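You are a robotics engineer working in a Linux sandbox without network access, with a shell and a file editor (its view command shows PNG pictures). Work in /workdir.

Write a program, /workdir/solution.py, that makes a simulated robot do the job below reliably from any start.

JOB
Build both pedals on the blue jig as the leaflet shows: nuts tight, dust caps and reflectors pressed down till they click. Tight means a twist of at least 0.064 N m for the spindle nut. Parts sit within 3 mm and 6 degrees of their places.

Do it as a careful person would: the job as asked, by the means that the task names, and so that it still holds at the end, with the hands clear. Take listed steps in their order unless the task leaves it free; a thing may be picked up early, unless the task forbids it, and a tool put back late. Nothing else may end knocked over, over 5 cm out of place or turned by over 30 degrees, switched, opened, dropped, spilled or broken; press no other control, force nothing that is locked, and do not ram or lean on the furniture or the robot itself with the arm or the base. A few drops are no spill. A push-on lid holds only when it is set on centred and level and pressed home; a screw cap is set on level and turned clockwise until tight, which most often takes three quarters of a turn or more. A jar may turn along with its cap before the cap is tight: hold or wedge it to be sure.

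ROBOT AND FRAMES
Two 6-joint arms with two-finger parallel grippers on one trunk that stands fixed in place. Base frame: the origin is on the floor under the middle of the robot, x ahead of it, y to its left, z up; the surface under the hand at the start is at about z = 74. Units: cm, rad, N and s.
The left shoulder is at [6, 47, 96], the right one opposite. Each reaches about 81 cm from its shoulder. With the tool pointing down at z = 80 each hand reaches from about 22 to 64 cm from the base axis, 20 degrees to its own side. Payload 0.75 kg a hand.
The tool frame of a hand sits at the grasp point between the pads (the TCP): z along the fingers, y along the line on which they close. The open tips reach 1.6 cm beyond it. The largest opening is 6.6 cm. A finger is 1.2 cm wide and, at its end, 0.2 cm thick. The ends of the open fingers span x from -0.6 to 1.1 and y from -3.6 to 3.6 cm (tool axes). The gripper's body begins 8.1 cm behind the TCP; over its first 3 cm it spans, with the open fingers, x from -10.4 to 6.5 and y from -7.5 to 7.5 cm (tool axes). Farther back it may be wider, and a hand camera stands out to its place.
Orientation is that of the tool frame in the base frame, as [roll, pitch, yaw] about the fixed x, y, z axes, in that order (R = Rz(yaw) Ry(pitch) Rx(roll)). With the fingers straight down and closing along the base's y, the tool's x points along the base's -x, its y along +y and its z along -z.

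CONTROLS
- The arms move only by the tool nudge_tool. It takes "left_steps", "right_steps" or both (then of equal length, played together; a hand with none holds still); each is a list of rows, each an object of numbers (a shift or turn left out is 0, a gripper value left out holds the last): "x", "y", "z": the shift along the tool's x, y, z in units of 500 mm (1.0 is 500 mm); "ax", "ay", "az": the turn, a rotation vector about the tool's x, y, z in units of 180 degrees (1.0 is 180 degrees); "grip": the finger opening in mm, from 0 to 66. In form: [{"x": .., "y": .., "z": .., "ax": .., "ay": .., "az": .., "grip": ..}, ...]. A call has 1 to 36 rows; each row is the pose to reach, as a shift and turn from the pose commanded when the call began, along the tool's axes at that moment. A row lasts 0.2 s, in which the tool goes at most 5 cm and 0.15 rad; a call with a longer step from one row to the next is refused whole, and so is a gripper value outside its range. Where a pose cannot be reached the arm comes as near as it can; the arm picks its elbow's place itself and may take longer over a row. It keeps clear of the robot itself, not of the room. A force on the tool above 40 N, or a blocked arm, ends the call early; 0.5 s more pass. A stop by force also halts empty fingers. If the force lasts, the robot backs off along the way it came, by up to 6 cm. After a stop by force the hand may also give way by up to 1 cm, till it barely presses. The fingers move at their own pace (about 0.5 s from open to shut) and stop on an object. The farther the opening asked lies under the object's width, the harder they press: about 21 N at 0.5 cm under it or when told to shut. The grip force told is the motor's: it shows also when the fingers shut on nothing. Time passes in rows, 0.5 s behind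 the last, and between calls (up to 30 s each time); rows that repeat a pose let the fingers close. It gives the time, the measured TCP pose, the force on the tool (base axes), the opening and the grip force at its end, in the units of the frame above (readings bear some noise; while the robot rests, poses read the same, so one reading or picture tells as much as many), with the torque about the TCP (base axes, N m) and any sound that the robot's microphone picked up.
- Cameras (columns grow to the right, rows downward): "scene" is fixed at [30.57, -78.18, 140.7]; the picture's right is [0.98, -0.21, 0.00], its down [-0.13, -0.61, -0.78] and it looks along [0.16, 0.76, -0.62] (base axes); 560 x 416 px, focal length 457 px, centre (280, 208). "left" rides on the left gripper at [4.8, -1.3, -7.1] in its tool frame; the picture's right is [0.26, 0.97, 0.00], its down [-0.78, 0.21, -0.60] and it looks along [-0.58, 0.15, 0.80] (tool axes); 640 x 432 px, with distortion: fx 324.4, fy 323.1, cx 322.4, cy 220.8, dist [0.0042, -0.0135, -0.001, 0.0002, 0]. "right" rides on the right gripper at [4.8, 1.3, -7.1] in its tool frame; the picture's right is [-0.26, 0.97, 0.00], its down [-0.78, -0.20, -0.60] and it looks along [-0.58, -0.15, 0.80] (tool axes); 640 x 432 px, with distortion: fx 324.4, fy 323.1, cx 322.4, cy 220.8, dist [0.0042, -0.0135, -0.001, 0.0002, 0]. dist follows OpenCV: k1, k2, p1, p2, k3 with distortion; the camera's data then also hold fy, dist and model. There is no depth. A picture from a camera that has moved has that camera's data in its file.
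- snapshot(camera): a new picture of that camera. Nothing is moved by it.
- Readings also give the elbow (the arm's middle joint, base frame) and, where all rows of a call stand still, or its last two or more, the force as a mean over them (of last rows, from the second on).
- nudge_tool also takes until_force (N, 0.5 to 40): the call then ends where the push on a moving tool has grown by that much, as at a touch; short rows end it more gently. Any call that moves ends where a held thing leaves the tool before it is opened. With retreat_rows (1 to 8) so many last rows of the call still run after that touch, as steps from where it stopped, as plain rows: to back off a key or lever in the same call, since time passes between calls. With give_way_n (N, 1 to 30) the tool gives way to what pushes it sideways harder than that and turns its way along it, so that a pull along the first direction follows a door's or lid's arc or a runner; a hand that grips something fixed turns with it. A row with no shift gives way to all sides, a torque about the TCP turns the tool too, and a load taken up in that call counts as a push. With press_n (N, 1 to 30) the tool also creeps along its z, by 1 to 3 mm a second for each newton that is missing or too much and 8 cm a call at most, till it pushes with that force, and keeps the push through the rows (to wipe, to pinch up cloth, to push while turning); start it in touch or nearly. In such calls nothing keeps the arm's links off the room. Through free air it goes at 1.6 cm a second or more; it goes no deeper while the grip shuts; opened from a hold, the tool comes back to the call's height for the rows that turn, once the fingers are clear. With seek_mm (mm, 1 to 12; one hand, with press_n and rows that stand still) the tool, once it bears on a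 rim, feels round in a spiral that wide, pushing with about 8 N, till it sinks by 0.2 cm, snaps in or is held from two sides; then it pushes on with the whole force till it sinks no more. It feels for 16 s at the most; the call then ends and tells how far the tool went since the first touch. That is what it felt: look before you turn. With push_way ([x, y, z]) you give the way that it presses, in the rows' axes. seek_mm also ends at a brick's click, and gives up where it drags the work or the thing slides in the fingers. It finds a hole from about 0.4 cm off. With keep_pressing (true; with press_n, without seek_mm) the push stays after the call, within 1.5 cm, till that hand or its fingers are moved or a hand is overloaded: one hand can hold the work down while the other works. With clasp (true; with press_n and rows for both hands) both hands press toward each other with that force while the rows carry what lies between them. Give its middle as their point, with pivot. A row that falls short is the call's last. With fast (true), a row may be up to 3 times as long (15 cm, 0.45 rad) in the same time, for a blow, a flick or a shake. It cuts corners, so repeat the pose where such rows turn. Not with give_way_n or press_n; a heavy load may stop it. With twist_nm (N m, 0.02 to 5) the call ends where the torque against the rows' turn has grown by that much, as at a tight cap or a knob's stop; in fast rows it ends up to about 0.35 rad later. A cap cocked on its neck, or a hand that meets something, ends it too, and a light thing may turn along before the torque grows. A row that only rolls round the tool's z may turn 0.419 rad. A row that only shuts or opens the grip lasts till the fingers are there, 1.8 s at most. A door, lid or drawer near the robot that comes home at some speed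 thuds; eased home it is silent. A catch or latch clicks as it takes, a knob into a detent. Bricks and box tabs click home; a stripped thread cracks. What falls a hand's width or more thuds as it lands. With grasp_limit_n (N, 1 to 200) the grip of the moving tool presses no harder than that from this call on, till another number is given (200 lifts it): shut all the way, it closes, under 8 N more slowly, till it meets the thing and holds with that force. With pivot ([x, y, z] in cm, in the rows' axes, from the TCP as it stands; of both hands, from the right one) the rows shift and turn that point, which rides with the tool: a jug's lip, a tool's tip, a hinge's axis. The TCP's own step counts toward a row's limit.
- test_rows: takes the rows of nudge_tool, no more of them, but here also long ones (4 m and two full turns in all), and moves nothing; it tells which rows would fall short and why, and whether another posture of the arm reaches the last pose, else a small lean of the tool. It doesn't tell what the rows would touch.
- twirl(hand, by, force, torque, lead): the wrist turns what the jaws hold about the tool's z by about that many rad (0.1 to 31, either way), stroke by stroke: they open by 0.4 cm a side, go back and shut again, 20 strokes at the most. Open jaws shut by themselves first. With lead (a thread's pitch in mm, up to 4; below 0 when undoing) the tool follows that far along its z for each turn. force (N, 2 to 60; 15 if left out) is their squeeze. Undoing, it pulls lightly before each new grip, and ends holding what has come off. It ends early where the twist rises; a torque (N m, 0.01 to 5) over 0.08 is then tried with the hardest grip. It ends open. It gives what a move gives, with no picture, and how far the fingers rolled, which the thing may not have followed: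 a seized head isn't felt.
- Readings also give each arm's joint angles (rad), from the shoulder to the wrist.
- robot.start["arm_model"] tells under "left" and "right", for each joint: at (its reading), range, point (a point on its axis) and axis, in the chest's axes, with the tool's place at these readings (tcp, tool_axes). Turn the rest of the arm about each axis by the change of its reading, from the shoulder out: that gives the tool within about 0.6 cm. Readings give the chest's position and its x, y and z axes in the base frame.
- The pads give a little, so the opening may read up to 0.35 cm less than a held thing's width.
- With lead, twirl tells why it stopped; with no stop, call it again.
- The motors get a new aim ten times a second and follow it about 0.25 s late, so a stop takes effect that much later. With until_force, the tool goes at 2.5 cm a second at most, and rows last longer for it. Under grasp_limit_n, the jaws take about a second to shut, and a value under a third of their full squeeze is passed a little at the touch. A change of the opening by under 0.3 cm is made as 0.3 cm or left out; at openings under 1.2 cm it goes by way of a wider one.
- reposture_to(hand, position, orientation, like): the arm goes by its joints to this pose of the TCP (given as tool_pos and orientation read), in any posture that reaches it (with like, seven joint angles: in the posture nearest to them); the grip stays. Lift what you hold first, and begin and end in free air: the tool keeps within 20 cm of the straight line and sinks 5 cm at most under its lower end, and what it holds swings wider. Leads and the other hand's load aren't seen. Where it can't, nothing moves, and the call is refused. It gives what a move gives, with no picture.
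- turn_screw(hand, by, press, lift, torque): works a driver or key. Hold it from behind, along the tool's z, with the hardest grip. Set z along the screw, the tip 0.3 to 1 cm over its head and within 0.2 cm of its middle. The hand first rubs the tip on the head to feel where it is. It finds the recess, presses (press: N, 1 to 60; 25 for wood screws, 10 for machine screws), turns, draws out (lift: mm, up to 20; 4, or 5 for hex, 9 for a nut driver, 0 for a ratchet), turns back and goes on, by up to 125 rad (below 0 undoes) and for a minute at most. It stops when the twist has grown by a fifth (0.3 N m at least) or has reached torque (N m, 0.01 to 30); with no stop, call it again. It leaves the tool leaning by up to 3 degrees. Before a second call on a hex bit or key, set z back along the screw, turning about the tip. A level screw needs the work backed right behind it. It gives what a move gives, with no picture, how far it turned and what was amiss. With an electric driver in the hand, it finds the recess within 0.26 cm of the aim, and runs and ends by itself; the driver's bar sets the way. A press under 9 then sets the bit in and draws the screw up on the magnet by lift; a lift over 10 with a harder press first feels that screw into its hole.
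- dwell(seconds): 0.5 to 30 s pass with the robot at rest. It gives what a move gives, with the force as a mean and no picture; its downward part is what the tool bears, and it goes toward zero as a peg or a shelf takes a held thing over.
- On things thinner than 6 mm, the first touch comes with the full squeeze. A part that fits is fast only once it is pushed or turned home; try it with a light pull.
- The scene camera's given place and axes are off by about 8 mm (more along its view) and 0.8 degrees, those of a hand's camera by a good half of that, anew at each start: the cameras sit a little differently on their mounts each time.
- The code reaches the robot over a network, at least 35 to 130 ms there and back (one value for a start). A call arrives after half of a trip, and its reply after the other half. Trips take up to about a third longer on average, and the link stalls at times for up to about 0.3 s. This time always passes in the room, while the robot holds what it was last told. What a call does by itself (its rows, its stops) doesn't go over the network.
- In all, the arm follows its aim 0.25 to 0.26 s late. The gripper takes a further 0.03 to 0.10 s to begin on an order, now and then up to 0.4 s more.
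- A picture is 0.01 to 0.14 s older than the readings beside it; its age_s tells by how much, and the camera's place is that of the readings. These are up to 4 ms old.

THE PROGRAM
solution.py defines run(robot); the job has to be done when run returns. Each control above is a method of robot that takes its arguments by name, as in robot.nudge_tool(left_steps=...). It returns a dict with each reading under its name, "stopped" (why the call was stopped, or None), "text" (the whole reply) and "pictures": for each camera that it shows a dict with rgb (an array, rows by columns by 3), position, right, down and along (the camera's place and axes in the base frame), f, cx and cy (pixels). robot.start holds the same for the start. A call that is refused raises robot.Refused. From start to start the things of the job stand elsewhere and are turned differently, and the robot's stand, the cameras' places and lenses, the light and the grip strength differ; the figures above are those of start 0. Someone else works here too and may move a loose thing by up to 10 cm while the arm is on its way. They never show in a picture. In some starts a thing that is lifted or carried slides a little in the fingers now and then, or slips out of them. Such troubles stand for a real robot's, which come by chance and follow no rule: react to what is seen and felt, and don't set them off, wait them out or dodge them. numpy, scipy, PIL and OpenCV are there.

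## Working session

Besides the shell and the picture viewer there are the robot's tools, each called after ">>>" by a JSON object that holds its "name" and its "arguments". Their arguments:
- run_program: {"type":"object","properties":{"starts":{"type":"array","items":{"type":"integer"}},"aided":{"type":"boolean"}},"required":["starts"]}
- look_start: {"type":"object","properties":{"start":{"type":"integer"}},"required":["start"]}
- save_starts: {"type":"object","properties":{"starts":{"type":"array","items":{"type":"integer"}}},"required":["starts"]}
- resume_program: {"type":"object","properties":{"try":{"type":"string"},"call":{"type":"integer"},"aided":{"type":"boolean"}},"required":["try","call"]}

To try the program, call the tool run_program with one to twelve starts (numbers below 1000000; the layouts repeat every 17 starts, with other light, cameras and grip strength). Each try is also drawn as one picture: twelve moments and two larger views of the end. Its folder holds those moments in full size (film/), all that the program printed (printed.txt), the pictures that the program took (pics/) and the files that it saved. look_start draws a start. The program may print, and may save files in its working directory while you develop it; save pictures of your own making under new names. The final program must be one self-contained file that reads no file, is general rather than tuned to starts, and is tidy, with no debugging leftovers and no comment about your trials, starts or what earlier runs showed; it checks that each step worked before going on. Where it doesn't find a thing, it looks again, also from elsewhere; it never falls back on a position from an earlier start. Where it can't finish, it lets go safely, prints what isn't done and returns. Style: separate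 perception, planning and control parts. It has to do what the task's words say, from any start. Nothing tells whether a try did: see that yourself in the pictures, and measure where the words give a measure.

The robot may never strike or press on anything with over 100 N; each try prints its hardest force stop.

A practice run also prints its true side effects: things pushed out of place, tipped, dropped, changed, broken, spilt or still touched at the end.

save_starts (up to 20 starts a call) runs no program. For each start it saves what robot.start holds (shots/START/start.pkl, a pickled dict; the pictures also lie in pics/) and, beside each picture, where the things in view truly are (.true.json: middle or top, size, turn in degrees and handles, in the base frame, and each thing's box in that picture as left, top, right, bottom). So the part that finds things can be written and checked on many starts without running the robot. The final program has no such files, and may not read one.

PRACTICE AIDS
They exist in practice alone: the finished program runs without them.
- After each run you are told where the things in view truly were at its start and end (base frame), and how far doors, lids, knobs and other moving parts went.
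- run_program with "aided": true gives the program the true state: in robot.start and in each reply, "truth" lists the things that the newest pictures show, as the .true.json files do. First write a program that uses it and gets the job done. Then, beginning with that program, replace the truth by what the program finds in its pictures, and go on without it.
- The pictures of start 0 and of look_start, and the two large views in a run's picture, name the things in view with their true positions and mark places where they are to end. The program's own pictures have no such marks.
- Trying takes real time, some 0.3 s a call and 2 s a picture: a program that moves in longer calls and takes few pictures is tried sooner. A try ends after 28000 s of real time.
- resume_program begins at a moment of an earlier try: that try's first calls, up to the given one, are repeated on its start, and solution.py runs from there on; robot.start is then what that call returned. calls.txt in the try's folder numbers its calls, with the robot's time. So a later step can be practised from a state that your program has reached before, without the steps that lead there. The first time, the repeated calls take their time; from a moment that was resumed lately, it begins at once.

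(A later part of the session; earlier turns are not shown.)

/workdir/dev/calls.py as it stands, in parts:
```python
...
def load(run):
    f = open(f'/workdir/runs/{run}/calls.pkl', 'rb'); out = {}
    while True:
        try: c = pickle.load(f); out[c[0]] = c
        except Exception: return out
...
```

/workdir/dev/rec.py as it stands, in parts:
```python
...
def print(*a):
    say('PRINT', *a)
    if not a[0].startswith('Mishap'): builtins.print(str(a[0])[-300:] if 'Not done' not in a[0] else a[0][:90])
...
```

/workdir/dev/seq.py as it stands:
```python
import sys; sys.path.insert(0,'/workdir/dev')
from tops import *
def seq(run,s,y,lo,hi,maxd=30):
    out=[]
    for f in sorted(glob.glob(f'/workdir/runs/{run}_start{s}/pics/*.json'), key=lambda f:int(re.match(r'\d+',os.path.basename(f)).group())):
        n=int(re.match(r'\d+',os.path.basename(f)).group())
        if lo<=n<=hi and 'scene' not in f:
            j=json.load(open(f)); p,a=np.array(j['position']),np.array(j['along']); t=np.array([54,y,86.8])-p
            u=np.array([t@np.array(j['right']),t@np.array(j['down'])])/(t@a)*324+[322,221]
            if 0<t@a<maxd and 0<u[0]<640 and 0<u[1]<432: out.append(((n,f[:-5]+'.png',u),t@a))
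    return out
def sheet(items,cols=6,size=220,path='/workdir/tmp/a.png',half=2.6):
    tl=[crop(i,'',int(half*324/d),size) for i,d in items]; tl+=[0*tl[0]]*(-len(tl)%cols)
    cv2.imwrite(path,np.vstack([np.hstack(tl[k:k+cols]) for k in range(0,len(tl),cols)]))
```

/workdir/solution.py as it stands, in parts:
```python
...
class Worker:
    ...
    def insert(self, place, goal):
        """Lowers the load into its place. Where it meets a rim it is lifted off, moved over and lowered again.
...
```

View /workdir/tmp/a.png

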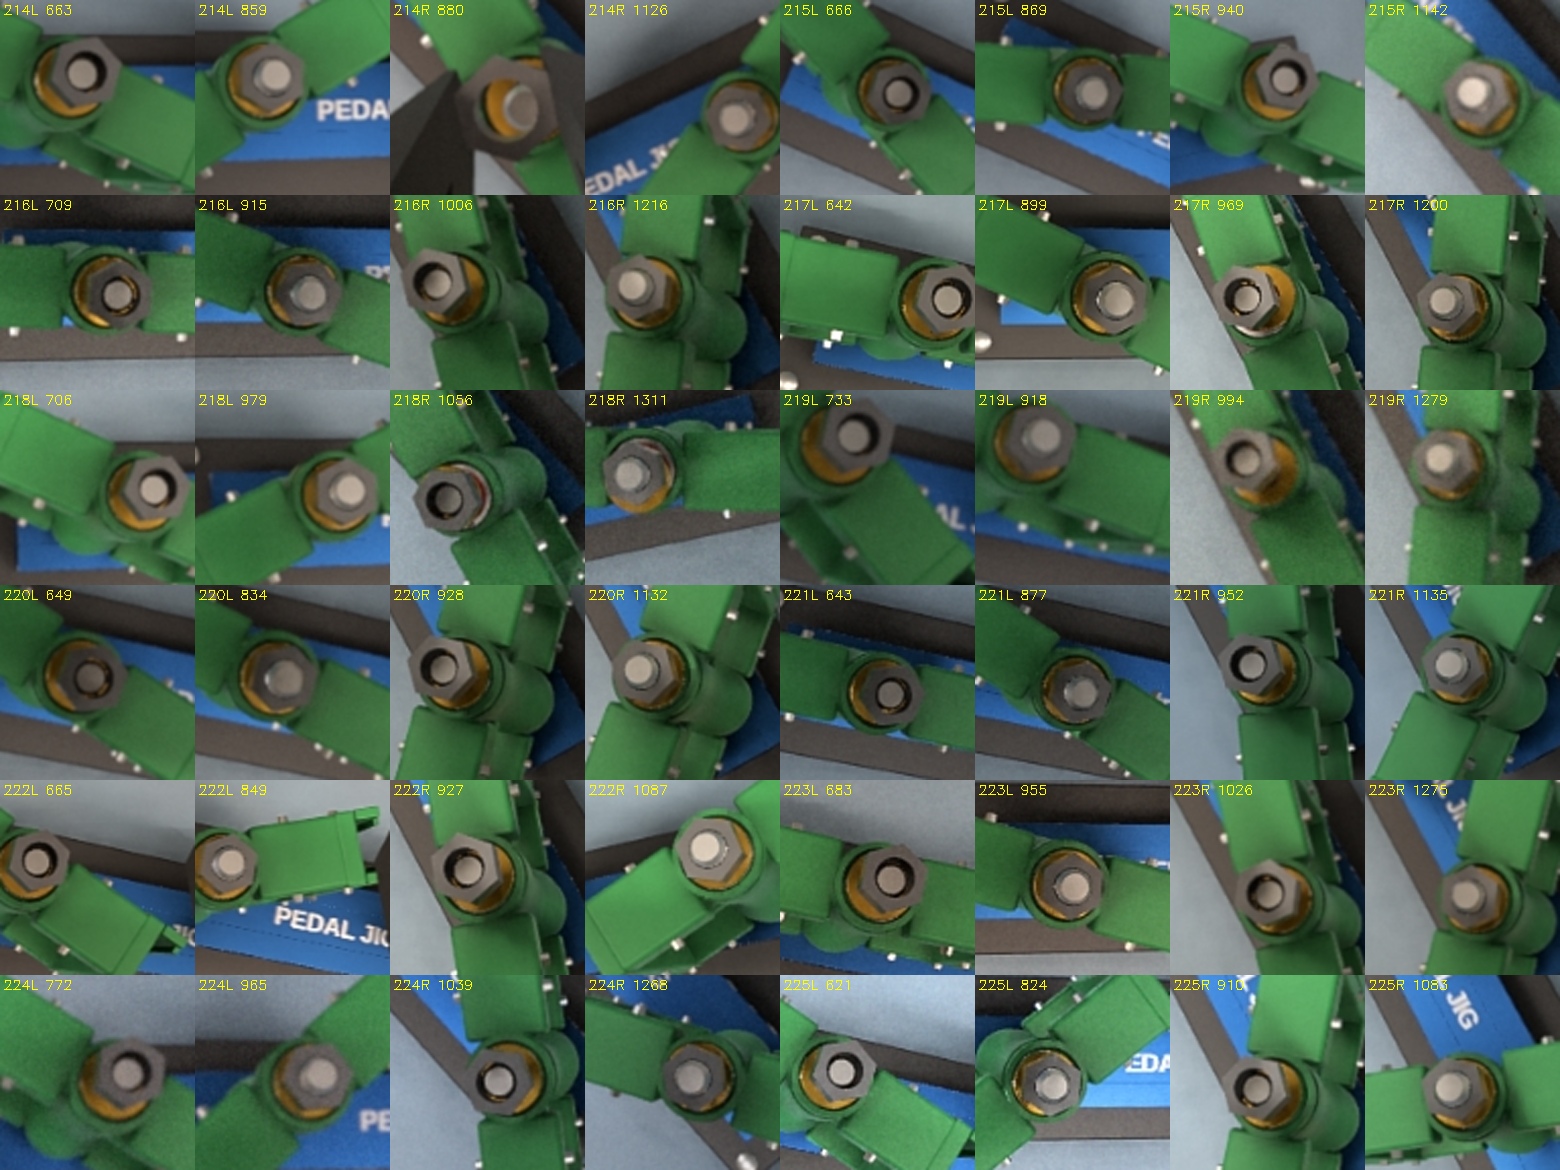

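View /workdir/tmp/b.png

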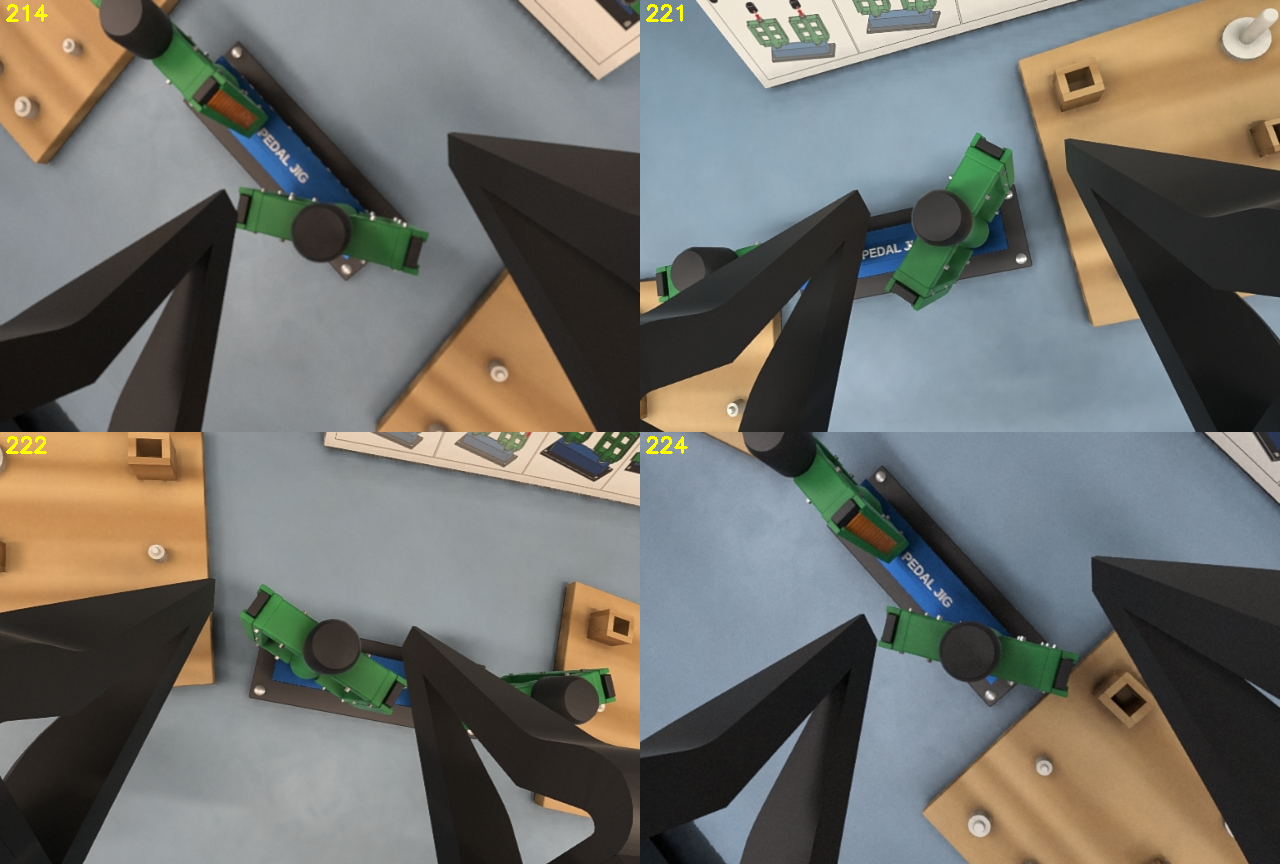

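```bash
cd /workdir; cat > dev/chk218.py <<'E'
import sys; sys.path.insert(0,'/workdir/dev')
from seq import *
it=seq('062',218,-10.8,985,1400)
print([(i[0],round(d,1)) for i,d in it])
sheet(it[:30],cols=6,size=260,half=2.2)
E
python3 dev/chk218.py; cat runs/062_start218/printed.txt; grep -n -i "washer" solution.py | head -60
```

```text
[(1002, np.float64(11.6)), (1004, np.float64(10.9)), (1006, np.float64(10.5)), (1010, np.float64(9.7)), (1014, np.float64(10.3)), (1018, np.float64(12.5)), (1020, np.float64(12.9)), (1022, np.float64(10.9)), (1040, np.float64(9.7)), (1056, np.float64(14.6)), (1058, np.float64(12.3)), (1060, np.float64(10.3)), (1101, np.float64(15.8)), (1104, np.float64(12.9)), (1106, np.float64(10.9)), (1128, np.float64(9.6)), (1149, np.float64(9.6)), (1171, np.float64(9.5)), (1195, np.float64(9.6)), (1217, np.float64(9.5)), (1235, np.float64(9.5)), (1267, np.float64(9.5)), (1311, np.float64(15.7)), (1347, np.float64(18.4)), (1349, np.float64(18.1)), (1376, np.float64(13.8)), (1378, np.float64(13.0)), (1380, np.float64(12.4)), (1383, np.float64(10.5)), (1387, np.float64(13.5)), (1390, np.float64(10.7)), (1392, np.float64(10.1))]
Both pedals are built.
212:WASHER_RADIUS = 0.8
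220:               'outer bearing': (0, 2.9, PEG_HEIGHT), 'washer': (0, 8.7, PEG_HEIGHT), 'nut': (7.2, -8.7, PEG_HEIGHT),
292:    'washer': ring_shape(0.2, 0.4, (WASHER_RADIUS, 'brass')),
954:    def washer_offset(self, top, nut):
955:        """How far a washer lies beside the point where its top belongs, by the brass that shows around the nut."""
962:        scores = cv2.filter2D(votes, -1, 1.0 * (radii < WASHER_RADIUS), borderType=cv2.BORDER_CONSTANT) - 20 * radii
1348:    'washer': grasps((0, 0, 0.1), 1.6, 3.0, 0.45, LEANS),
1375:    'washer': Fit(SPINDLE_LENGTH, 12.3, 11.95, 11.45, 0.15, -33, 12),
1945:THIN = ('seal', 'washer', 'reflector')
1951:ROUND_WASHER = 4.2
2196:        from the middle, since a nut that slides inward over the rim may knock the washer aside."""
2356:    def centre_washer(self, pedal, axes, far):
2357:        """Pinches a washer that lies some way aside to the middle, hard if it is wedged. The fingertips have to pass
2363:        self.travel(backed(target(height), 4), ROUND_WASHER)
2372:            self.arm.grip(ROUND_WASHER)
2406:        the washer, and don't turn at all at a wider one, since that would squeeze the washer out."""
2449:    STEPS = ('spindle', 'seal', 'inner bearing', 'body', 'outer bearing', 'washer', 'nut', 'cap', 'reflector')
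2717:    def centre_washer(self, pedal, nut):
2718:        """Sees that the washer has not been knocked aside while the nut was set on.
2720:        def washer_offset():
2722:            return view.washer_offset(apply(pedal.sway.pose, NUT_HOME * EZ), nut)
2724:        offset = washer_offset()
2727:            _, hand, axes = self.planner.fingertips(nut, apply(pedal.sway.pose, NUT_HOME * EZ), 0.02, ROUND_WASHER,
2729:            self.use(hand).centre_washer(pedal, turn(2.5 * DEG * np.cross(EZ, offset / far)) @ axes, far)
2730:            if np.linalg.norm(washer_offset()) > 0.16:
2731:                raise Mishap('the washer is off centre')
2734:        """Screws a nut on by a turn, centres the washer while that is still loose, and screws the nut tight."""
2737:        self.corrected[f"centring {place.pedal}'s washer"] = self.attempt(self.centre_washer, place.pedal, place.part)
```

View /workdir/tmp/a.png

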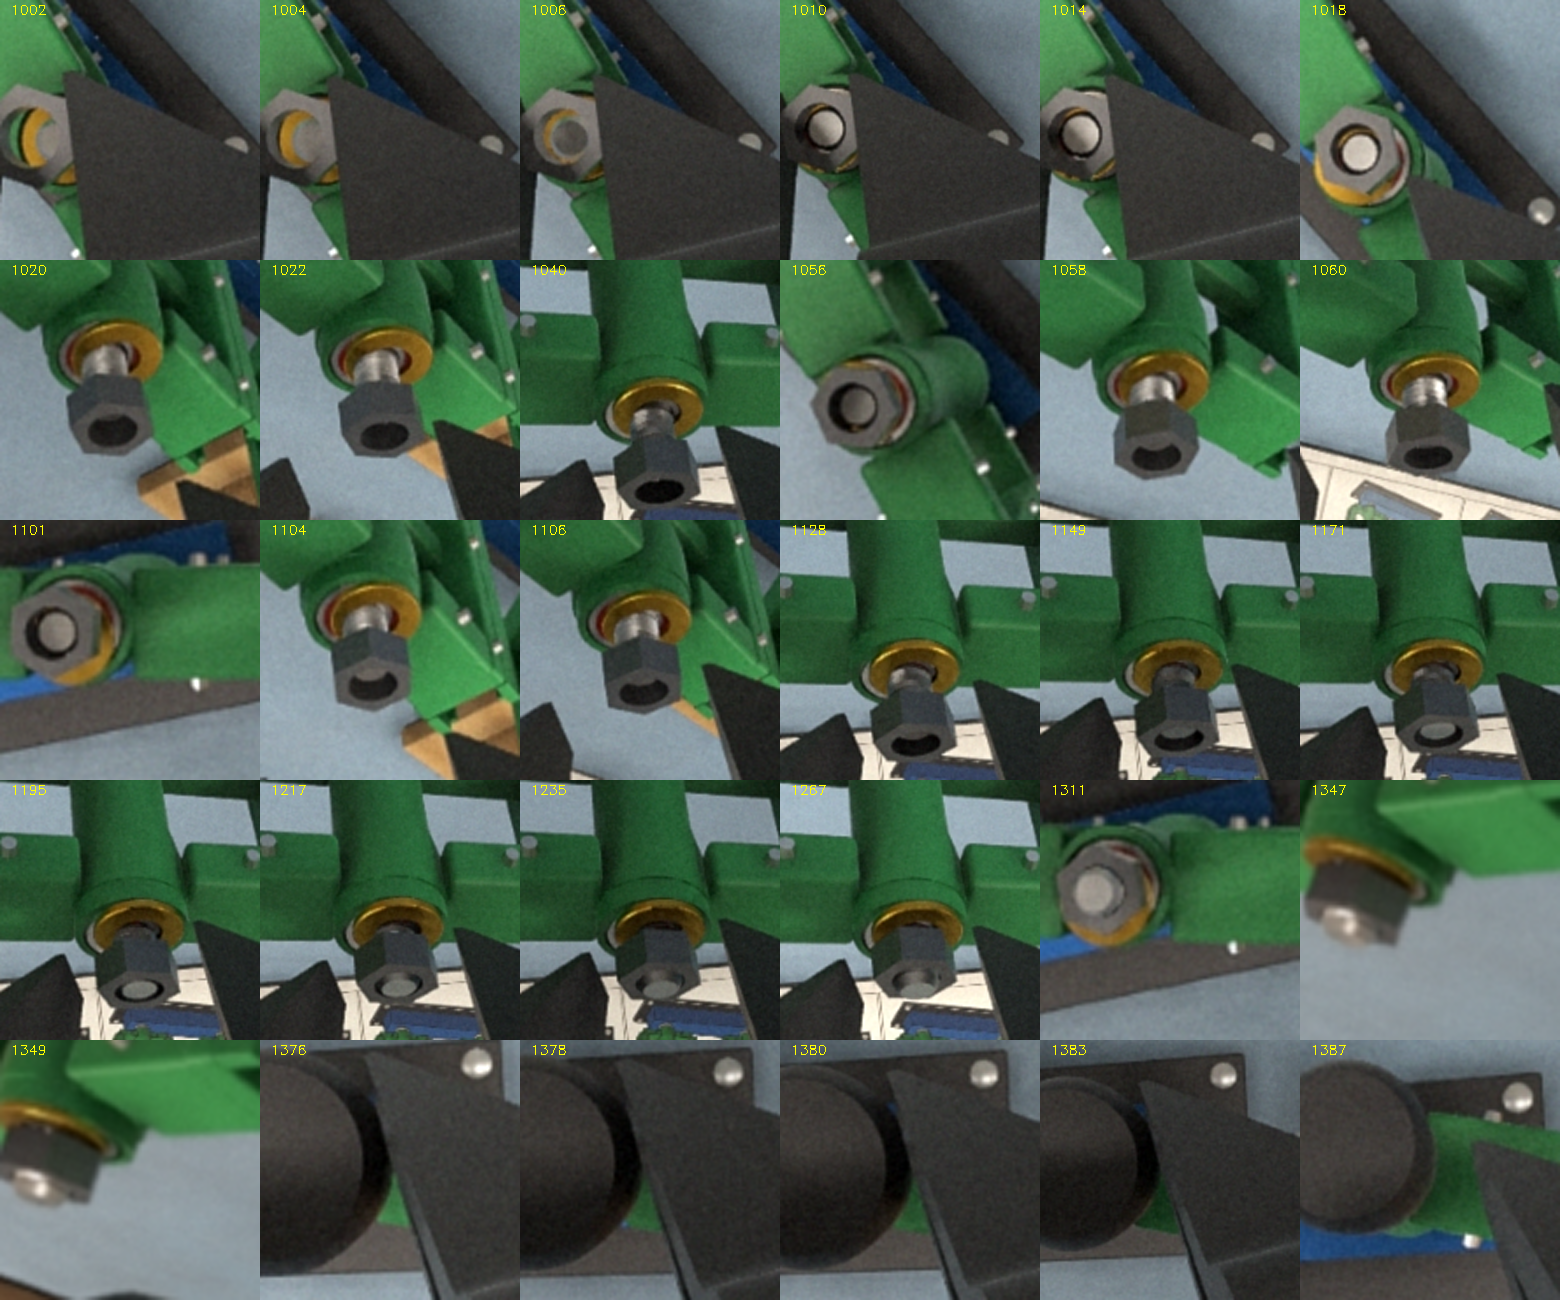

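```bash
cd /workdir; cat > dev/chk218b.py <<'E'
import sys; sys.path.insert(0,'/workdir/dev')
from seq import *
it={i[0]:(i,d) for i,d in seq('062',218,-10.8,985,1400)}
tl=[]
for n in (1101,1106,1267,1311):
    (n,f,u),d=it[n]; im=cv2.imread(f); r=int(2.2*324/d); x,y=u.astype(int)
    if n in(1101,1311): x-=int(r*0.35)
    if n==1106: y-=int(r*0.2)
    c=cv2.resize(im[y-r:y+r,x-r:x+r],(700,700),interpolation=cv2.INTER_CUBIC)
    c=np.clip(255*(c/255.)**0.7,0,255).astype(np.uint8)
    for g in range(0,700,50):
        cv2.line(c,(g,0),(g,8),(0,255,255),1); cv2.line(c,(0,g),(8,g),(0,255,255),1)
    cv2.putText(c,f'{n}',(12,30),0,0.8,(0,255,255),2); tl.append(c); print(n,f,x-r,y-r,2*r/700,d)
cv2.imwrite('/workdir/tmp/a.png',np.vstack([np.hstack(tl[:2]),np.hstack(tl[2:])]))
E
python3 dev/chk218b.py; sed -n 950,968p solution.py; sed -n 2715,2745p solution.py; sed -n 200,216p solution.py; sed -n 280,300p solution.py; grep -n "^13[01][0-9]" runs/062_start218/calls.txt | cut -c1-140
```

```text
1101 /workdir/runs/062_start218/pics/1101_right.png 256 191 0.12857142857142856 15.767863000000007
1106 /workdir/runs/062_start218/pics/1106_right.png 242 73 0.18571428571428572 10.916125999999998
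1267 /workdir/runs/062_start218/pics/1267_right.png 222 75 0.21142857142857144 9.512631999999998
1311 /workdir/runs/062_start218/pics/1311_right.png 253 190 0.12857142857142856 15.729509999999998
                change[:, 0] *= np.where(change[:, 0] > 0, 0.7, 0.3)
                result[area] = np.clip(2 * np.linalg.norm(change, axis=1) / variation - 2, -0.6, 1)
        return cv2.GaussianBlur(result, (0, 0), 1.0)

    def washer_offset(self, top, nut):
        """How far a washer lies beside the point where its top belongs, by the brass that shows around the nut."""
        span = np.arange(-1.5, 1.51, 0.04)
        offsets = np.stack(np.meshgrid(span, span, [0.0], indexing='ij'), -1)[:, :, 0]
        votes = 2.0 * (self.coloured('wood') | self.coloured('orange')) - 1
        votes[grown(self.silhouette(nut.shape.solids, nut.pose), 1)] = 0
        radii = np.linalg.norm(offsets, axis=2)
        votes = cv2.remap(votes, self.pixels(top + offsets).astype(np.float32), None, cv2.INTER_LINEAR)
        scores = cv2.filter2D(votes, -1, 1.0 * (radii < WASHER_RADIUS), borderType=cv2.BORDER_CONSTANT) - 20 * radii
        return offsets[np.unravel_index(np.argmax(scores), scores.shape)]

    def shading_errors(self, spindle, rolls):
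        """How badly each roll of a spindle explains the light across its shoulder: even on the flats, smooth elsewhere."""
        eye, across = apply(inverse(spindle.pose), self.camera.position), np.linspace(-0.93, 0.93, 60)
        angles = math.atan2(eye[1], eye[0]) + np.arcsin(across)
            worker.back_off(4)

    def centre_washer(self, pedal, nut):
        """Sees that the washer has not been knocked aside while the nut was set on.
        The finger on the side where it sticks out goes a little lower than the other."""
        def washer_offset():
            view = self.view_of(pedal.body.centre, 20, spun=pedal.body)
            return view.washer_offset(apply(pedal.sway.pose, NUT_HOME * EZ), nut)

        offset = washer_offset()
        if (far := np.linalg.norm(offset)) > 0.16:
            along = math.atan2(offset[1], offset[0]) + math.pi / 2
            _, hand, axes = self.planner.fingertips(nut, apply(pedal.sway.pose, NUT_HOME * EZ), 0.02, ROUND_WASHER,
                                                    costs=lambda azimuth: (wrap(azimuth - along, math.pi) / 0.2) ** 2)
            self.use(hand).centre_washer(pedal, turn(2.5 * DEG * np.cross(EZ, offset / far)) @ axes, far)
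            if np.linalg.norm(washer_offset()) > 0.16:
                raise Mishap('the washer is off centre')

    def tighten(self, place):
        """Screws a nut on by a turn, centres the washer while that is still loose, and screws the nut tight."""
        if not place.wrench:
            self.screw(place, 6)
        self.corrected[f"centring {place.pedal}'s washer"] = self.attempt(self.centre_washer, place.pedal, place.part)
        if not self.screw(place, 70):
            raise Mishap('the nut does not get tight')
        with contextlib.suppress(Mishap):
            self.view_of(place.pedal.body.centre, 20, hands=[place.wrench.hand], spun=place.pedal.body)

    def press(self, place):
        """Presses a cap or a reflector home. One that stays silent may be home already, or not there at all."""
        part, pedal = place.part, place.pedal
TABLE = 74.0
TRAY_HEIGHT = 1.4
JIG_TOP = 3.1
SOCKET_Y = 6.8
SOCKET_FLOOR = 1.2
PEG_HEIGHT = 0.9
SPINDLE_LENGTH = 12.6
SHOULDER_RADIUS = 0.88
HALF_FLAT = 31.5 * DEG
FRAME_TOP = 8.31
CHANNEL_X = 4.3
REFLECTOR_LENGTH = 6.2
WASHER_RADIUS = 0.8
NUT_HOME = 11.67
NUT_PITCH = 0.125
CAP_HEIGHT = 2.0
FINGER_TIP = 1.6
    arcs = [(*rz(angle)[:2, 0] * end * SHOULDER_RADIUS, z)
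            for angle in np.linspace(HALF_FLAT, math.pi - HALF_FLAT, 9) for end in (1, -1) for z in (1.2, 2.05)]
    return Shape([cylinder(0.69, (0, 1.2), 'shiny'), (np.array(arcs), 'nut'), cylinder(1.05, (2.05, 2.35), 'shiny'),
                  cylinder(0.59, (2.35, 3.3), 'shiny'), cylinder((0.59, 0.36), (3.3, 10), 'shiny'),
                  cylinder(0.36, (10, 11.4), 'shiny'), cylinder(0.36, (11.4, SPINDLE_LENGTH), 'steel')])


SHAPES = {
    'spindle': spindle_shape(),
    'seal': ring_shape(0.3, 0.6, (1.08, 'black')),
    'inner bearing': ring_shape(0.5, 0.6, (1.07, 'steel'), (0.93, 'blue'), (0.73, 'steel')),
    'outer bearing': ring_shape(0.5, 0.39, (0.81, 'steel'), (0.67, 'red'), (0.52, 'steel')),
    'washer': ring_shape(0.2, 0.4, (WASHER_RADIUS, 'brass')),
    'nut': ring_shape(0.6, 0.43, (0.74, 'nut'), sides=6),
    'cap': Shape([cylinder(1.29, (0, 1.62), 'black'), cylinder((1.29, 1.09), (1.62, CAP_HEIGHT), 'black'),
                  cylinder(1.03, (-0.003, 1.8), 'hollow')], outlined=2, bore='blind'),
    'reflector': Shape([box(0.21, 0.64, (0, 5.6), 'orange'), box(0.22, 0.66, (5.6, REFLECTOR_LENGTH), 'black')]),
    'body': body_shape()}

# The least turn about z, in degrees, after which a part looks the same; the others are round.
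PERIODS = {'spindle': 180, 'nut': 60, 'reflector': 180, 'body': 180}
1300:1300 1914.7 s nudge_tool
1301:1301 1915.5 s nudge_tool
1302:1302 1915.7 s snapshot
1303:1303 1916.9 s nudge_tool
1304:1304 1917.8 s nudge_tool
1305:1305 1918.8 s nudge_tool
1306:1306 1920.3 s nudge_tool
1307:1307 1922.1 s nudge_tool
1308:1308 1922.2 s snapshot
1309:1309 1932.6 s nudge_tool
1310:1310 1936.8 s nudge_tool
1311:1311 1937.0 s snapshot
1312:1312 1939.5 s nudge_tool
1313:1313 1939.6 s snapshot
1314:1314 1942.4 s nudge_tool
1315:1315 1942.5 s snapshot
1316:1316 1945.8 s nudge_tool
1317:1317 1947.1 s nudge_tool
1318:1318 1947.2 s snapshot
1319:1319 1949.7 s nudge_tool
```

View /workdir/tmp/a.png

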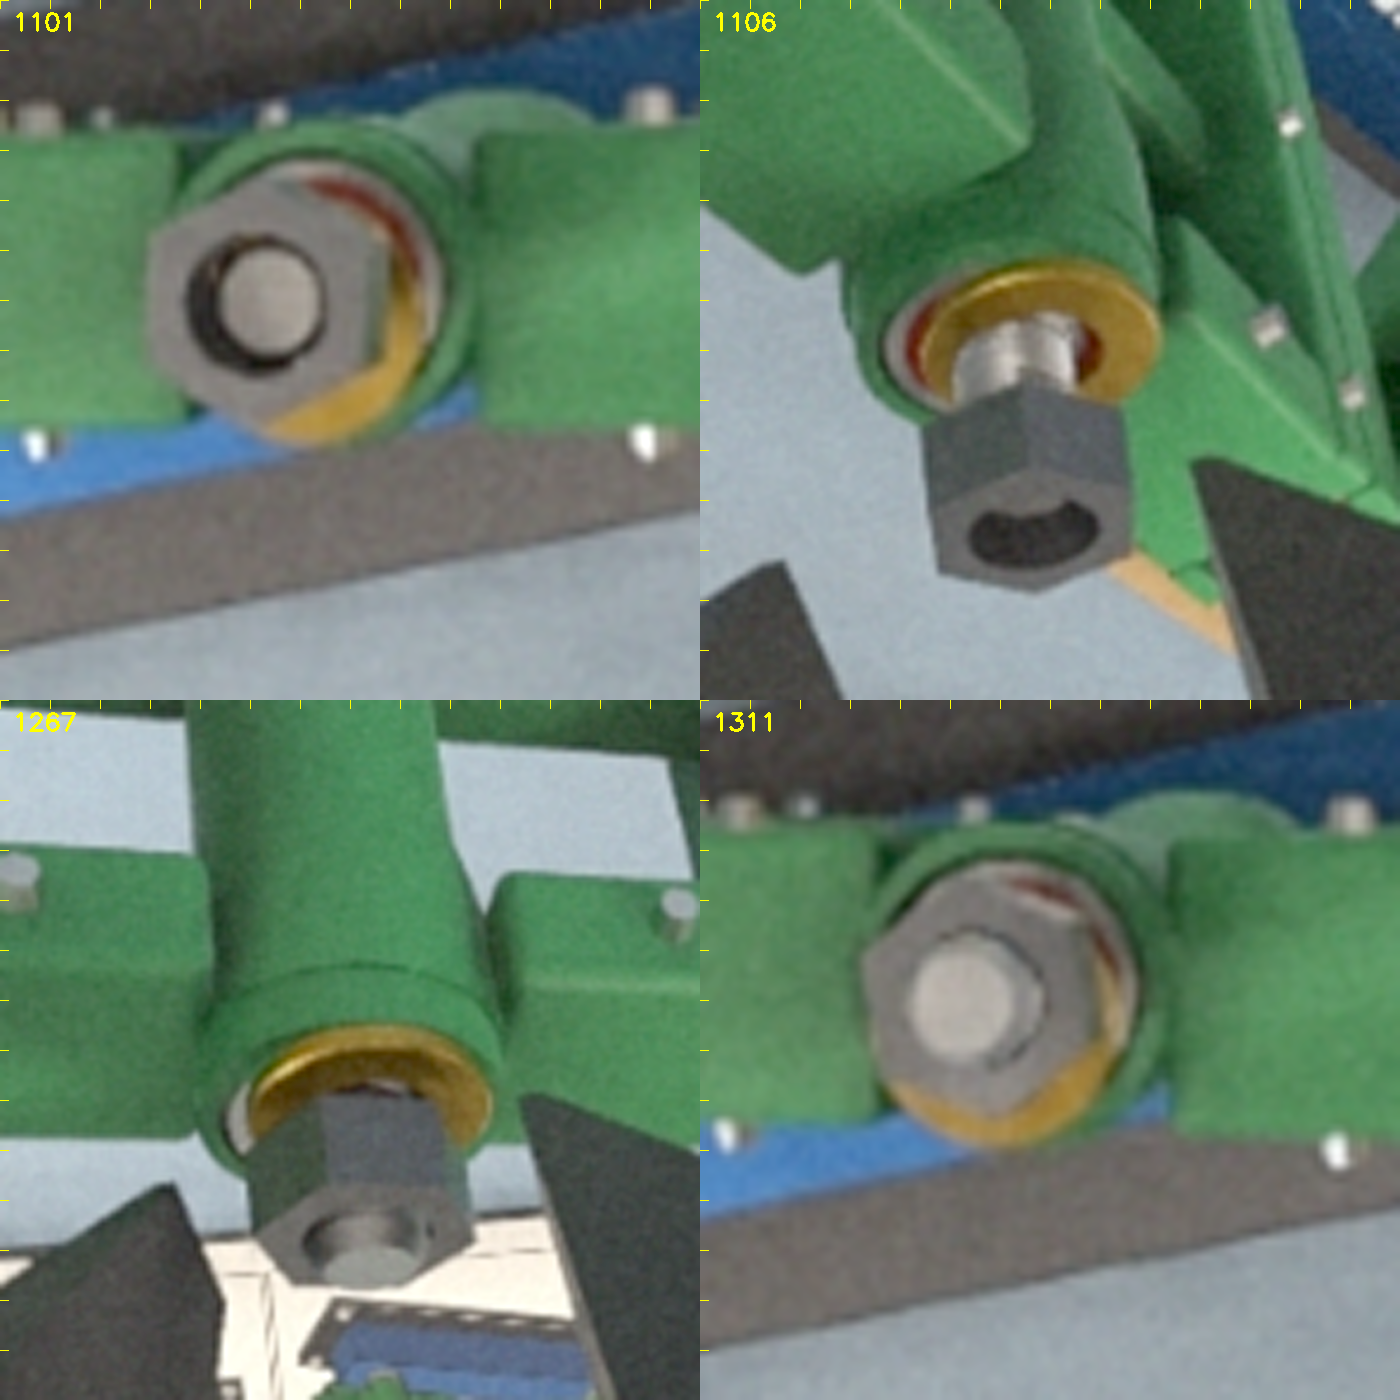

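```bash
cd /workdir; ls -l --time-style=full-iso tmp/solution_062.py runs/062_start218/solution.py runs/062_start218/printed.txt runs/062_start218/pics/005_left.png runs/062_start218/pics/1311_right.png runs/062_start218/film.png| cut -c24-; ls -ld --time-style=full-iso runs/05[6-9]* runs/06[01]* | cut -c24- | awk '{print $3,$4,$6}' | cut -c1-19,30- | head -70; tail -1 runs/062_start218/calls.txt; grep -c snapshot runs/062_start218/calls.txt; nproc
```

```text
t 1369341 1970-01-01 00:00:00.000000000 +0000 runs/062_start218/film.png
t  325095 1970-01-01 00:00:00.000000000 +0000 runs/062_start218/pics/005_left.png
t  425360 1970-01-01 00:00:00.000000000 +0000 runs/062_start218/pics/1311_right.png
t      23 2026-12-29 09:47:29.829184820 +0000 runs/062_start218/printed.txt
t  149847 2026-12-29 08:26:41.322621231 +0000 runs/062_start218/solution.py
t  149847 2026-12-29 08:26:17.879863266 +0000 tmp/solution_062.py
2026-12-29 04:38:52 runs/056_start190
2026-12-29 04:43:05 runs/056_start191
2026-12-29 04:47:04 runs/056_start192
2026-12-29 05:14:27 runs/056_start193
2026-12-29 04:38:14 runs/056_start194
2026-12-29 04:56:59 runs/056_start195
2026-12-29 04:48:11 runs/056_start196
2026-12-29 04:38:06 runs/056_start197
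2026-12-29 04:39:00 runs/056_start198
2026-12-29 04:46:04 runs/056_start199
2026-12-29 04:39:09 runs/056_start200
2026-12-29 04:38:24 runs/056_start201
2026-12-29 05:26:34 runs/057_start0
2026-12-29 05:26:55 runs/057_start1
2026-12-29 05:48:30 runs/058_start193
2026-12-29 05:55:05 runs/059_start193
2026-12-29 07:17:56 runs/060_start202
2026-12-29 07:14:12 runs/060_start203
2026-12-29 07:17:33 runs/060_start204
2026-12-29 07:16:33 runs/060_start205
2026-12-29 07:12:10 runs/060_start206
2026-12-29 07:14:06 runs/060_start207
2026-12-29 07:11:18 runs/060_start208
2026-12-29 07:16:38 runs/060_start209
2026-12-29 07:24:59 runs/060_start210
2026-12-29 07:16:28 runs/060_start211
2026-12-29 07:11:24 runs/060_start212
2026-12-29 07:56:27 runs/060_start213
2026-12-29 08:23:57 runs/061_start300
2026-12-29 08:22:36 runs/061_start301
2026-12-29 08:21:49 runs/061_start302
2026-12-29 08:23:41 runs/061_start303
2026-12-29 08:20:29 runs/061_start304
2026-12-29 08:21:48 runs/061_start305
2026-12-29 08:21:02 runs/061_start306
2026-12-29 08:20:10 runs/061_start307
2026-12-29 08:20:29 runs/061_start308
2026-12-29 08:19:44 runs/061_start309
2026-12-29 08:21:41 runs/061_start310
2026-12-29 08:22:33 runs/061_start311
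1623 2445.2 s nudge_tool
309
2
```

```bash
cd /workdir; cat > dev/chk218c.py <<'E'
import json, numpy as np
from scipy.optimize import least_squares
# rim points read off the enlarged crops (crop px), crop origin and scale
D={1101:((256,191),0.128571,dict(
   bearing=[(255,177),(290,162),(325,159),(365,169),(400,191),(428,228),(441,280),(437,318),(425,350)],
   washer=[(262,434),(290,443),(320,444),(355,432),(388,409),(411,372),(421,330),(417,295)], tip=(270,298))),
   1311:((253,190),0.128571,dict(
   bearing=[(250,177),(285,162),(320,159),(360,168),(397,191),(425,228),(439,280),(435,318),(423,348)],
   washer=[(188,385),(215,420),(255,442),(305,449),(350,435),(385,409),(410,368),(419,325),(413,285)], tip=(262,300)))}
def circle(p,r=None):
    p=np.array(p,float)
    if r is None: return least_squares(lambda q:np.hypot(*(p-q[:2]).T)-q[2],[*p.mean(0),120]).x
    return np.r_[least_squares(lambda q:np.hypot(*(p-q).T)-r,[310,300]).x,r]
for n,(o,s,d) in D.items():
    b,w=circle(d['bearing']),circle(d['washer']); print(n,'free fits',b.round(1),w.round(1))
    for r in (120,123,126):
        b,w=circle(d['bearing'],r),circle(d['washer'],r)
        par=(np.array(d['tip'])-b[:2])/1.13   # px per cm of height
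        off=(w[:2]-b[:2]-0.15*par)/r*0.805
        print('  r',r,'offset cm',off.round(3),np.linalg.norm(off).round(3))
E
python3 dev/chk218c.py
```

```text
1101 free fits [316.7 284.8 125.3] [305.2 327.7 115.8]
  r 120 offset cm [-0.087  0.278] 0.291
  r 123 offset cm [-0.086  0.237] 0.252
  r 126 offset cm [-0.084  0.199] 0.216
1311 free fits [313.3 285.3 126. ] [294.9 324.6 123.8]
  r 120 offset cm [-0.096  0.313] 0.327
  r 123 offset cm [-0.089  0.267] 0.281
  r 126 offset cm [-0.081  0.223] 0.237
```

```bash
cd /workdir; for d in $(ls -d runs/0[3-6]* | awk -F_ '{c[$1]++; l[$1]=$0} END{for(k in c) if(c[k]<=2) print l[k]}' | sort); do echo $d $(stat -c %y $d/solution.py | cut -c12-19) $(stat -c %y $d/printed.txt | cut -c12-19) first: $(head -1 $d/calls.txt | cut -c1-60) last: $(tail -1 $d/calls.txt | cut -c1-30) pics: $(ls $d/pics | sort -n | sed -n '7p') $(ls $d/pics | wc -l); done; ls runs/061_start300; tail -5 runs/061_start300/printed.txt; ls dev tmp | head -120
```

```text
runs/030_start7 02:27:29 02:32:23 first: 1 7.8 s nudge_tool last: 918 1045.0 s snapshot pics: 933_scene.json 60
runs/031_start7 02:33:16 02:36:25 first: 1 7.8 s nudge_tool last: 957 1066.5 s snapshot pics: 1003_scene.json 36
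runs/032_start7 02:37:15 02:38:35 first: 1 7.8 s nudge_tool last: 976 1103.0 s nudge_tool pics: 1040_left.json 12
runs/033_start7 02:42:24 02:44:56 first: 1 7.8 s nudge_tool last: 887 1037.5 s nudge_tool pics: 928_left.json 28
runs/037_start0 03:27:30 03:28:30 first: 1 2.6 s nudge_tool last: 44 79.2 s nudge_tool pics: 005_left.json 40
runs/038_start0 03:29:07 03:39:16 first: 1 2.6 s nudge_tool last: 506 695.1 s nudge_tool pics: 005_left.json 286
runs/039_start0 03:40:33 04:02:54 first: 1 2.6 s nudge_tool last: 916 1194.0 s nudge_tool pics: 525_left.json 170
runs/048_start134 13:42:36 14:32:59 first: 1 3.1 s nudge_tool last: 1616 2395.8 s nudge_tool pics: 704_left.json 310
runs/055_start189 02:24:26 03:05:44 first: 1 3.1 s nudge_tool last: 1020 1622.3 s nudge_tool pics: 643_left.json 114
runs/057_start1 05:22:43 05:22:43 first: 1 3.4 s nudge_tool last: 301 326.6 s nudge_tool pics: 6
runs/058_start193 05:28:21 05:48:07 first: 1 2.7 s nudge_tool last: 556 853.5 s nudge_tool pics: 552_left.json 40
runs/059_start193 05:51:11 05:54:43 first: 1 2.7 s nudge_tool last: 577 873.8 s nudge_tool pics: 553_left.json 36
calls.pkl
calls.txt
ck
film
film.png
log.txt
pics
printed.txt
solution.py
v
dev:
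an1.py
an2.py
an3.py
an4.py
an5.py
an6.py
an7.py
an8.py
an9.py
base.py
base0.py
bs.py
calls.py
cc.py
chk062.py
chk062b.py
chk218.py
chk218b.py
chk218c.py
cl.py
cw.py
desc.py
descan.py
dragtest.py
drop.py
drop2.py
dry.py
dryall.sh
drysum.py
e0.py
e1.py
e2.py
e3.py
e4.py
e5.py
e6.py
e7.py
ed.py
f1.py
f10.py
f2.py
f3.py
f4.py
f5.py
f6.py
f7.py
f8.py
f9.py
fake.py
fd.py
fe.py
feas.py
gaps.py
geo.json
geo.py
gf.py
gm.py
jigpos.py
k1.py
k2.py
k3.py
k4.py
k5.py
k6.py
kn.py
kn2.py
kn2s.py
knock.py
ld.py
lf.py
lg.py
lib.py
lifts.py
ms.sh
only_survey.py
pr.py
rec.py
rerun.py
res.sh
rf.py
rp.py
s0.py
seq.py
sheet.py
sl.py
slips.py
st.py
stop_on.py
t1.py
t2.py
t3.py
t4.py
t5.py
tg.py
tops.py
tq.py
vs.py
washers.py
washseq.py
washseq2.py
washseq3.py
x2.py
x3.py
x4.py
x5.py
x6.py
x7.py
x8.py
x9.py
zoom.py

tmp:
a.png
b.pkl
b.png
base
cases.py
chk
chk.py
```

```bash
cd /workdir; cat > dev/chk218d.py <<'E'
import json, numpy as np, cv2
from scipy.optimize import least_squares
from scipy.ndimage import map_coordinates, gaussian_filter
R='/workdir/runs/062_start218/pics/%d_right'
def cam(n):
    j=json.load(open(R%n+'.json')); return j,np.array([j['right'],j['down'],j['along']])
def proj(j,A,P):
    q=P@A.T; return q[:,:2]/q[:,2:]*[j['f'],j.get('fy',j['f'])]+[j['cx'],j['cy']]
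# edge points in the enlarged crops: (kind, points); heights above the bearing's top
D={1101:((256,191),0.128571,15.8,[('b',0,[(255,177),(290,162),(325,159),(365,169),(400,191),(428,228),(441,280),(437,318),(425,350)]),
        ('w',.2,[(262,434),(290,443),(320,444)]),('w',.1,[(355,432),(388,409)]),('w',0,[(411,372),(421,330),(417,295)])]),
   1311:((253,190),0.128571,15.7,[('b',0,[(250,177),(285,162),(320,159),(360,168),(397,191),(425,228),(439,280),(435,318),(423,348)]),
        ('w',.2,[(188,385),(215,420),(255,442),(305,449)]),('w',.1,[(350,435),(385,409)]),('w',0,[(410,368),(419,325),(413,285)])]),
   1106:((242,73),0.185714,10.9,[('b',0,[(235,283),(205,303),(186,345),(195,378),(222,401)]),
        ('w',0,[(260,285),(300,266),(360,259),(415,273),(450,300)]),('w',.1,[(461,330),(221,345)]),('w',.2,[(450,368),(425,392),(232,385)])]),
   1267:((222,75),0.211429,9.5,[('b',0,[(245,385),(226,418),(236,447)]),
        ('w',0,[(275,358),(320,334),(370,326),(425,335),(468,361)]),('w',.1,[(492,402),(248,410)]),('w',.2,[(484,432),(468,450)])])}
t=np.linspace(0,2*np.pi,720); C=np.c_[np.cos(t),np.sin(t),0*t]
def solve(ns,rb=0.81,rw=0.80):
    cams={n:cam(n) for n in ns}
    def res(x):
        out=[]
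        for k,n in enumerate(ns):
            j,A=cams[n]; o,s,d,E=D[n]; c=x[2+3*k:5+3*k]
            for kind,h,pts in E:
                ring=proj(j,A,c+(rb*C if kind=='b' else rw*C+[x[0],x[1],h])); m=ring.mean(0)
                for p in (np.array(pts)+.5)*s-.5+o:
                    dd=np.hypot(*(ring-p).T); i=dd.argmin(); tg=ring[(i+1)%719]-ring[i-1]; nn=np.array([tg[1],-tg[0]])/np.hypot(*tg)
                    out.append((p-ring[i])@nn*np.sign((ring[i]-m)@nn))
        return out
    x0=[0,0]
    for n in ns:
        j,A=cams[n]; o,s,d,E=D[n]; u=np.array([330,340 if n==1106 else 410 if n==1267 else 285])*s+o
        x0+=list(A.T@np.r_[(u-[j['cx'],j['cy']])/j['f'],1]*d*1.04)
    r=least_squares(res,x0,diff_step=1e-4,x_scale=.1); J=r.jac; sd=np.sqrt(np.diag(np.linalg.inv(J.T@J))[:2])*np.std(r.fun)
    print(ns,rb,rw,'offset mm',(10*r.x[:2]).round(2),'=',round(10*np.hypot(*r.x[:2]),2),'sd',(10*sd).round(2),'rms px',np.std(r.fun).round(2))
for ns in ([1101],[1311],[1106],[1267],[1101,1106],[1267,1311],[1101,1106,1267,1311]): solve(ns)
solve([1267,1311],0.80,0.80); solve([1267,1311],0.82,0.79)
E
python3 dev/chk218d.py; cmp solution.py tmp/solution_062.py && echo same; for s in $(seq 214 225); do echo $s $(sort runs/062_start$s/printed.txt | uniq -c | tr -s ' ' | tr '\n' ';'); done
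```

```text
[1101] 0.81 0.8 offset mm [-2.32  1.58] = 2.8 sd [0.21 0.12] rms px 0.26
[1311] 0.81 0.8 offset mm [-2.41  1.61] = 2.9 sd [0.1  0.06] rms px 0.14
[1106] 0.81 0.8 offset mm [-3.06  0.96] = 3.2 sd [0.42 0.33] rms px 0.91
[1267] 0.81 0.8 offset mm [-3.43  2.03] = 3.99 sd [0.31 0.19] rms px 0.47
[1101, 1106] 0.81 0.8 offset mm [-2.73  1.32] = 3.03 sd [0.27 0.19] rms px 0.71
[1267, 1311] 0.81 0.8 offset mm [-2.97  1.86] = 3.5 sd [0.18 0.11] rms px 0.38
[1101, 1106, 1267, 1311] 0.81 0.8 offset mm [-2.74  1.56] = 3.16 sd [0.18 0.11] rms px 0.6
[1267, 1311] 0.8 0.8 offset mm [-2.95  1.94] = 3.53 sd [0.18 0.11] rms px 0.39
[1267, 1311] 0.82 0.79 offset mm [-2.97  1.66] = 3.4 sd [0.17 0.11] rms px 0.37
same
214 1 Both pedals are built.;
215 1 Both pedals are built.;
216 1 Both pedals are built.;
217 1 Both pedals are built.;
218 1 Both pedals are built.;
219 1 Both pedals are built.; 1 Mishap: the body does not go in.;
220 11 Mishap: neither hand gets there.; 1 Mishap: the cap has left the fingers.; 1 Not done: the left pedal's cap, the left pedal's reflector, the left pedal's reflector.;
221 1 Both pedals are built.; 1 Mishap: the body has left the fingers.; 1 Mishap: the cap is no longer there.;
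222 1 Both pedals are built.;
223 1 Both pedals are built.; 1 Mishap: no grasp takes the cap to its place.;
224 1 Both pedals are built.;
225 1 Both pedals are built.;
```

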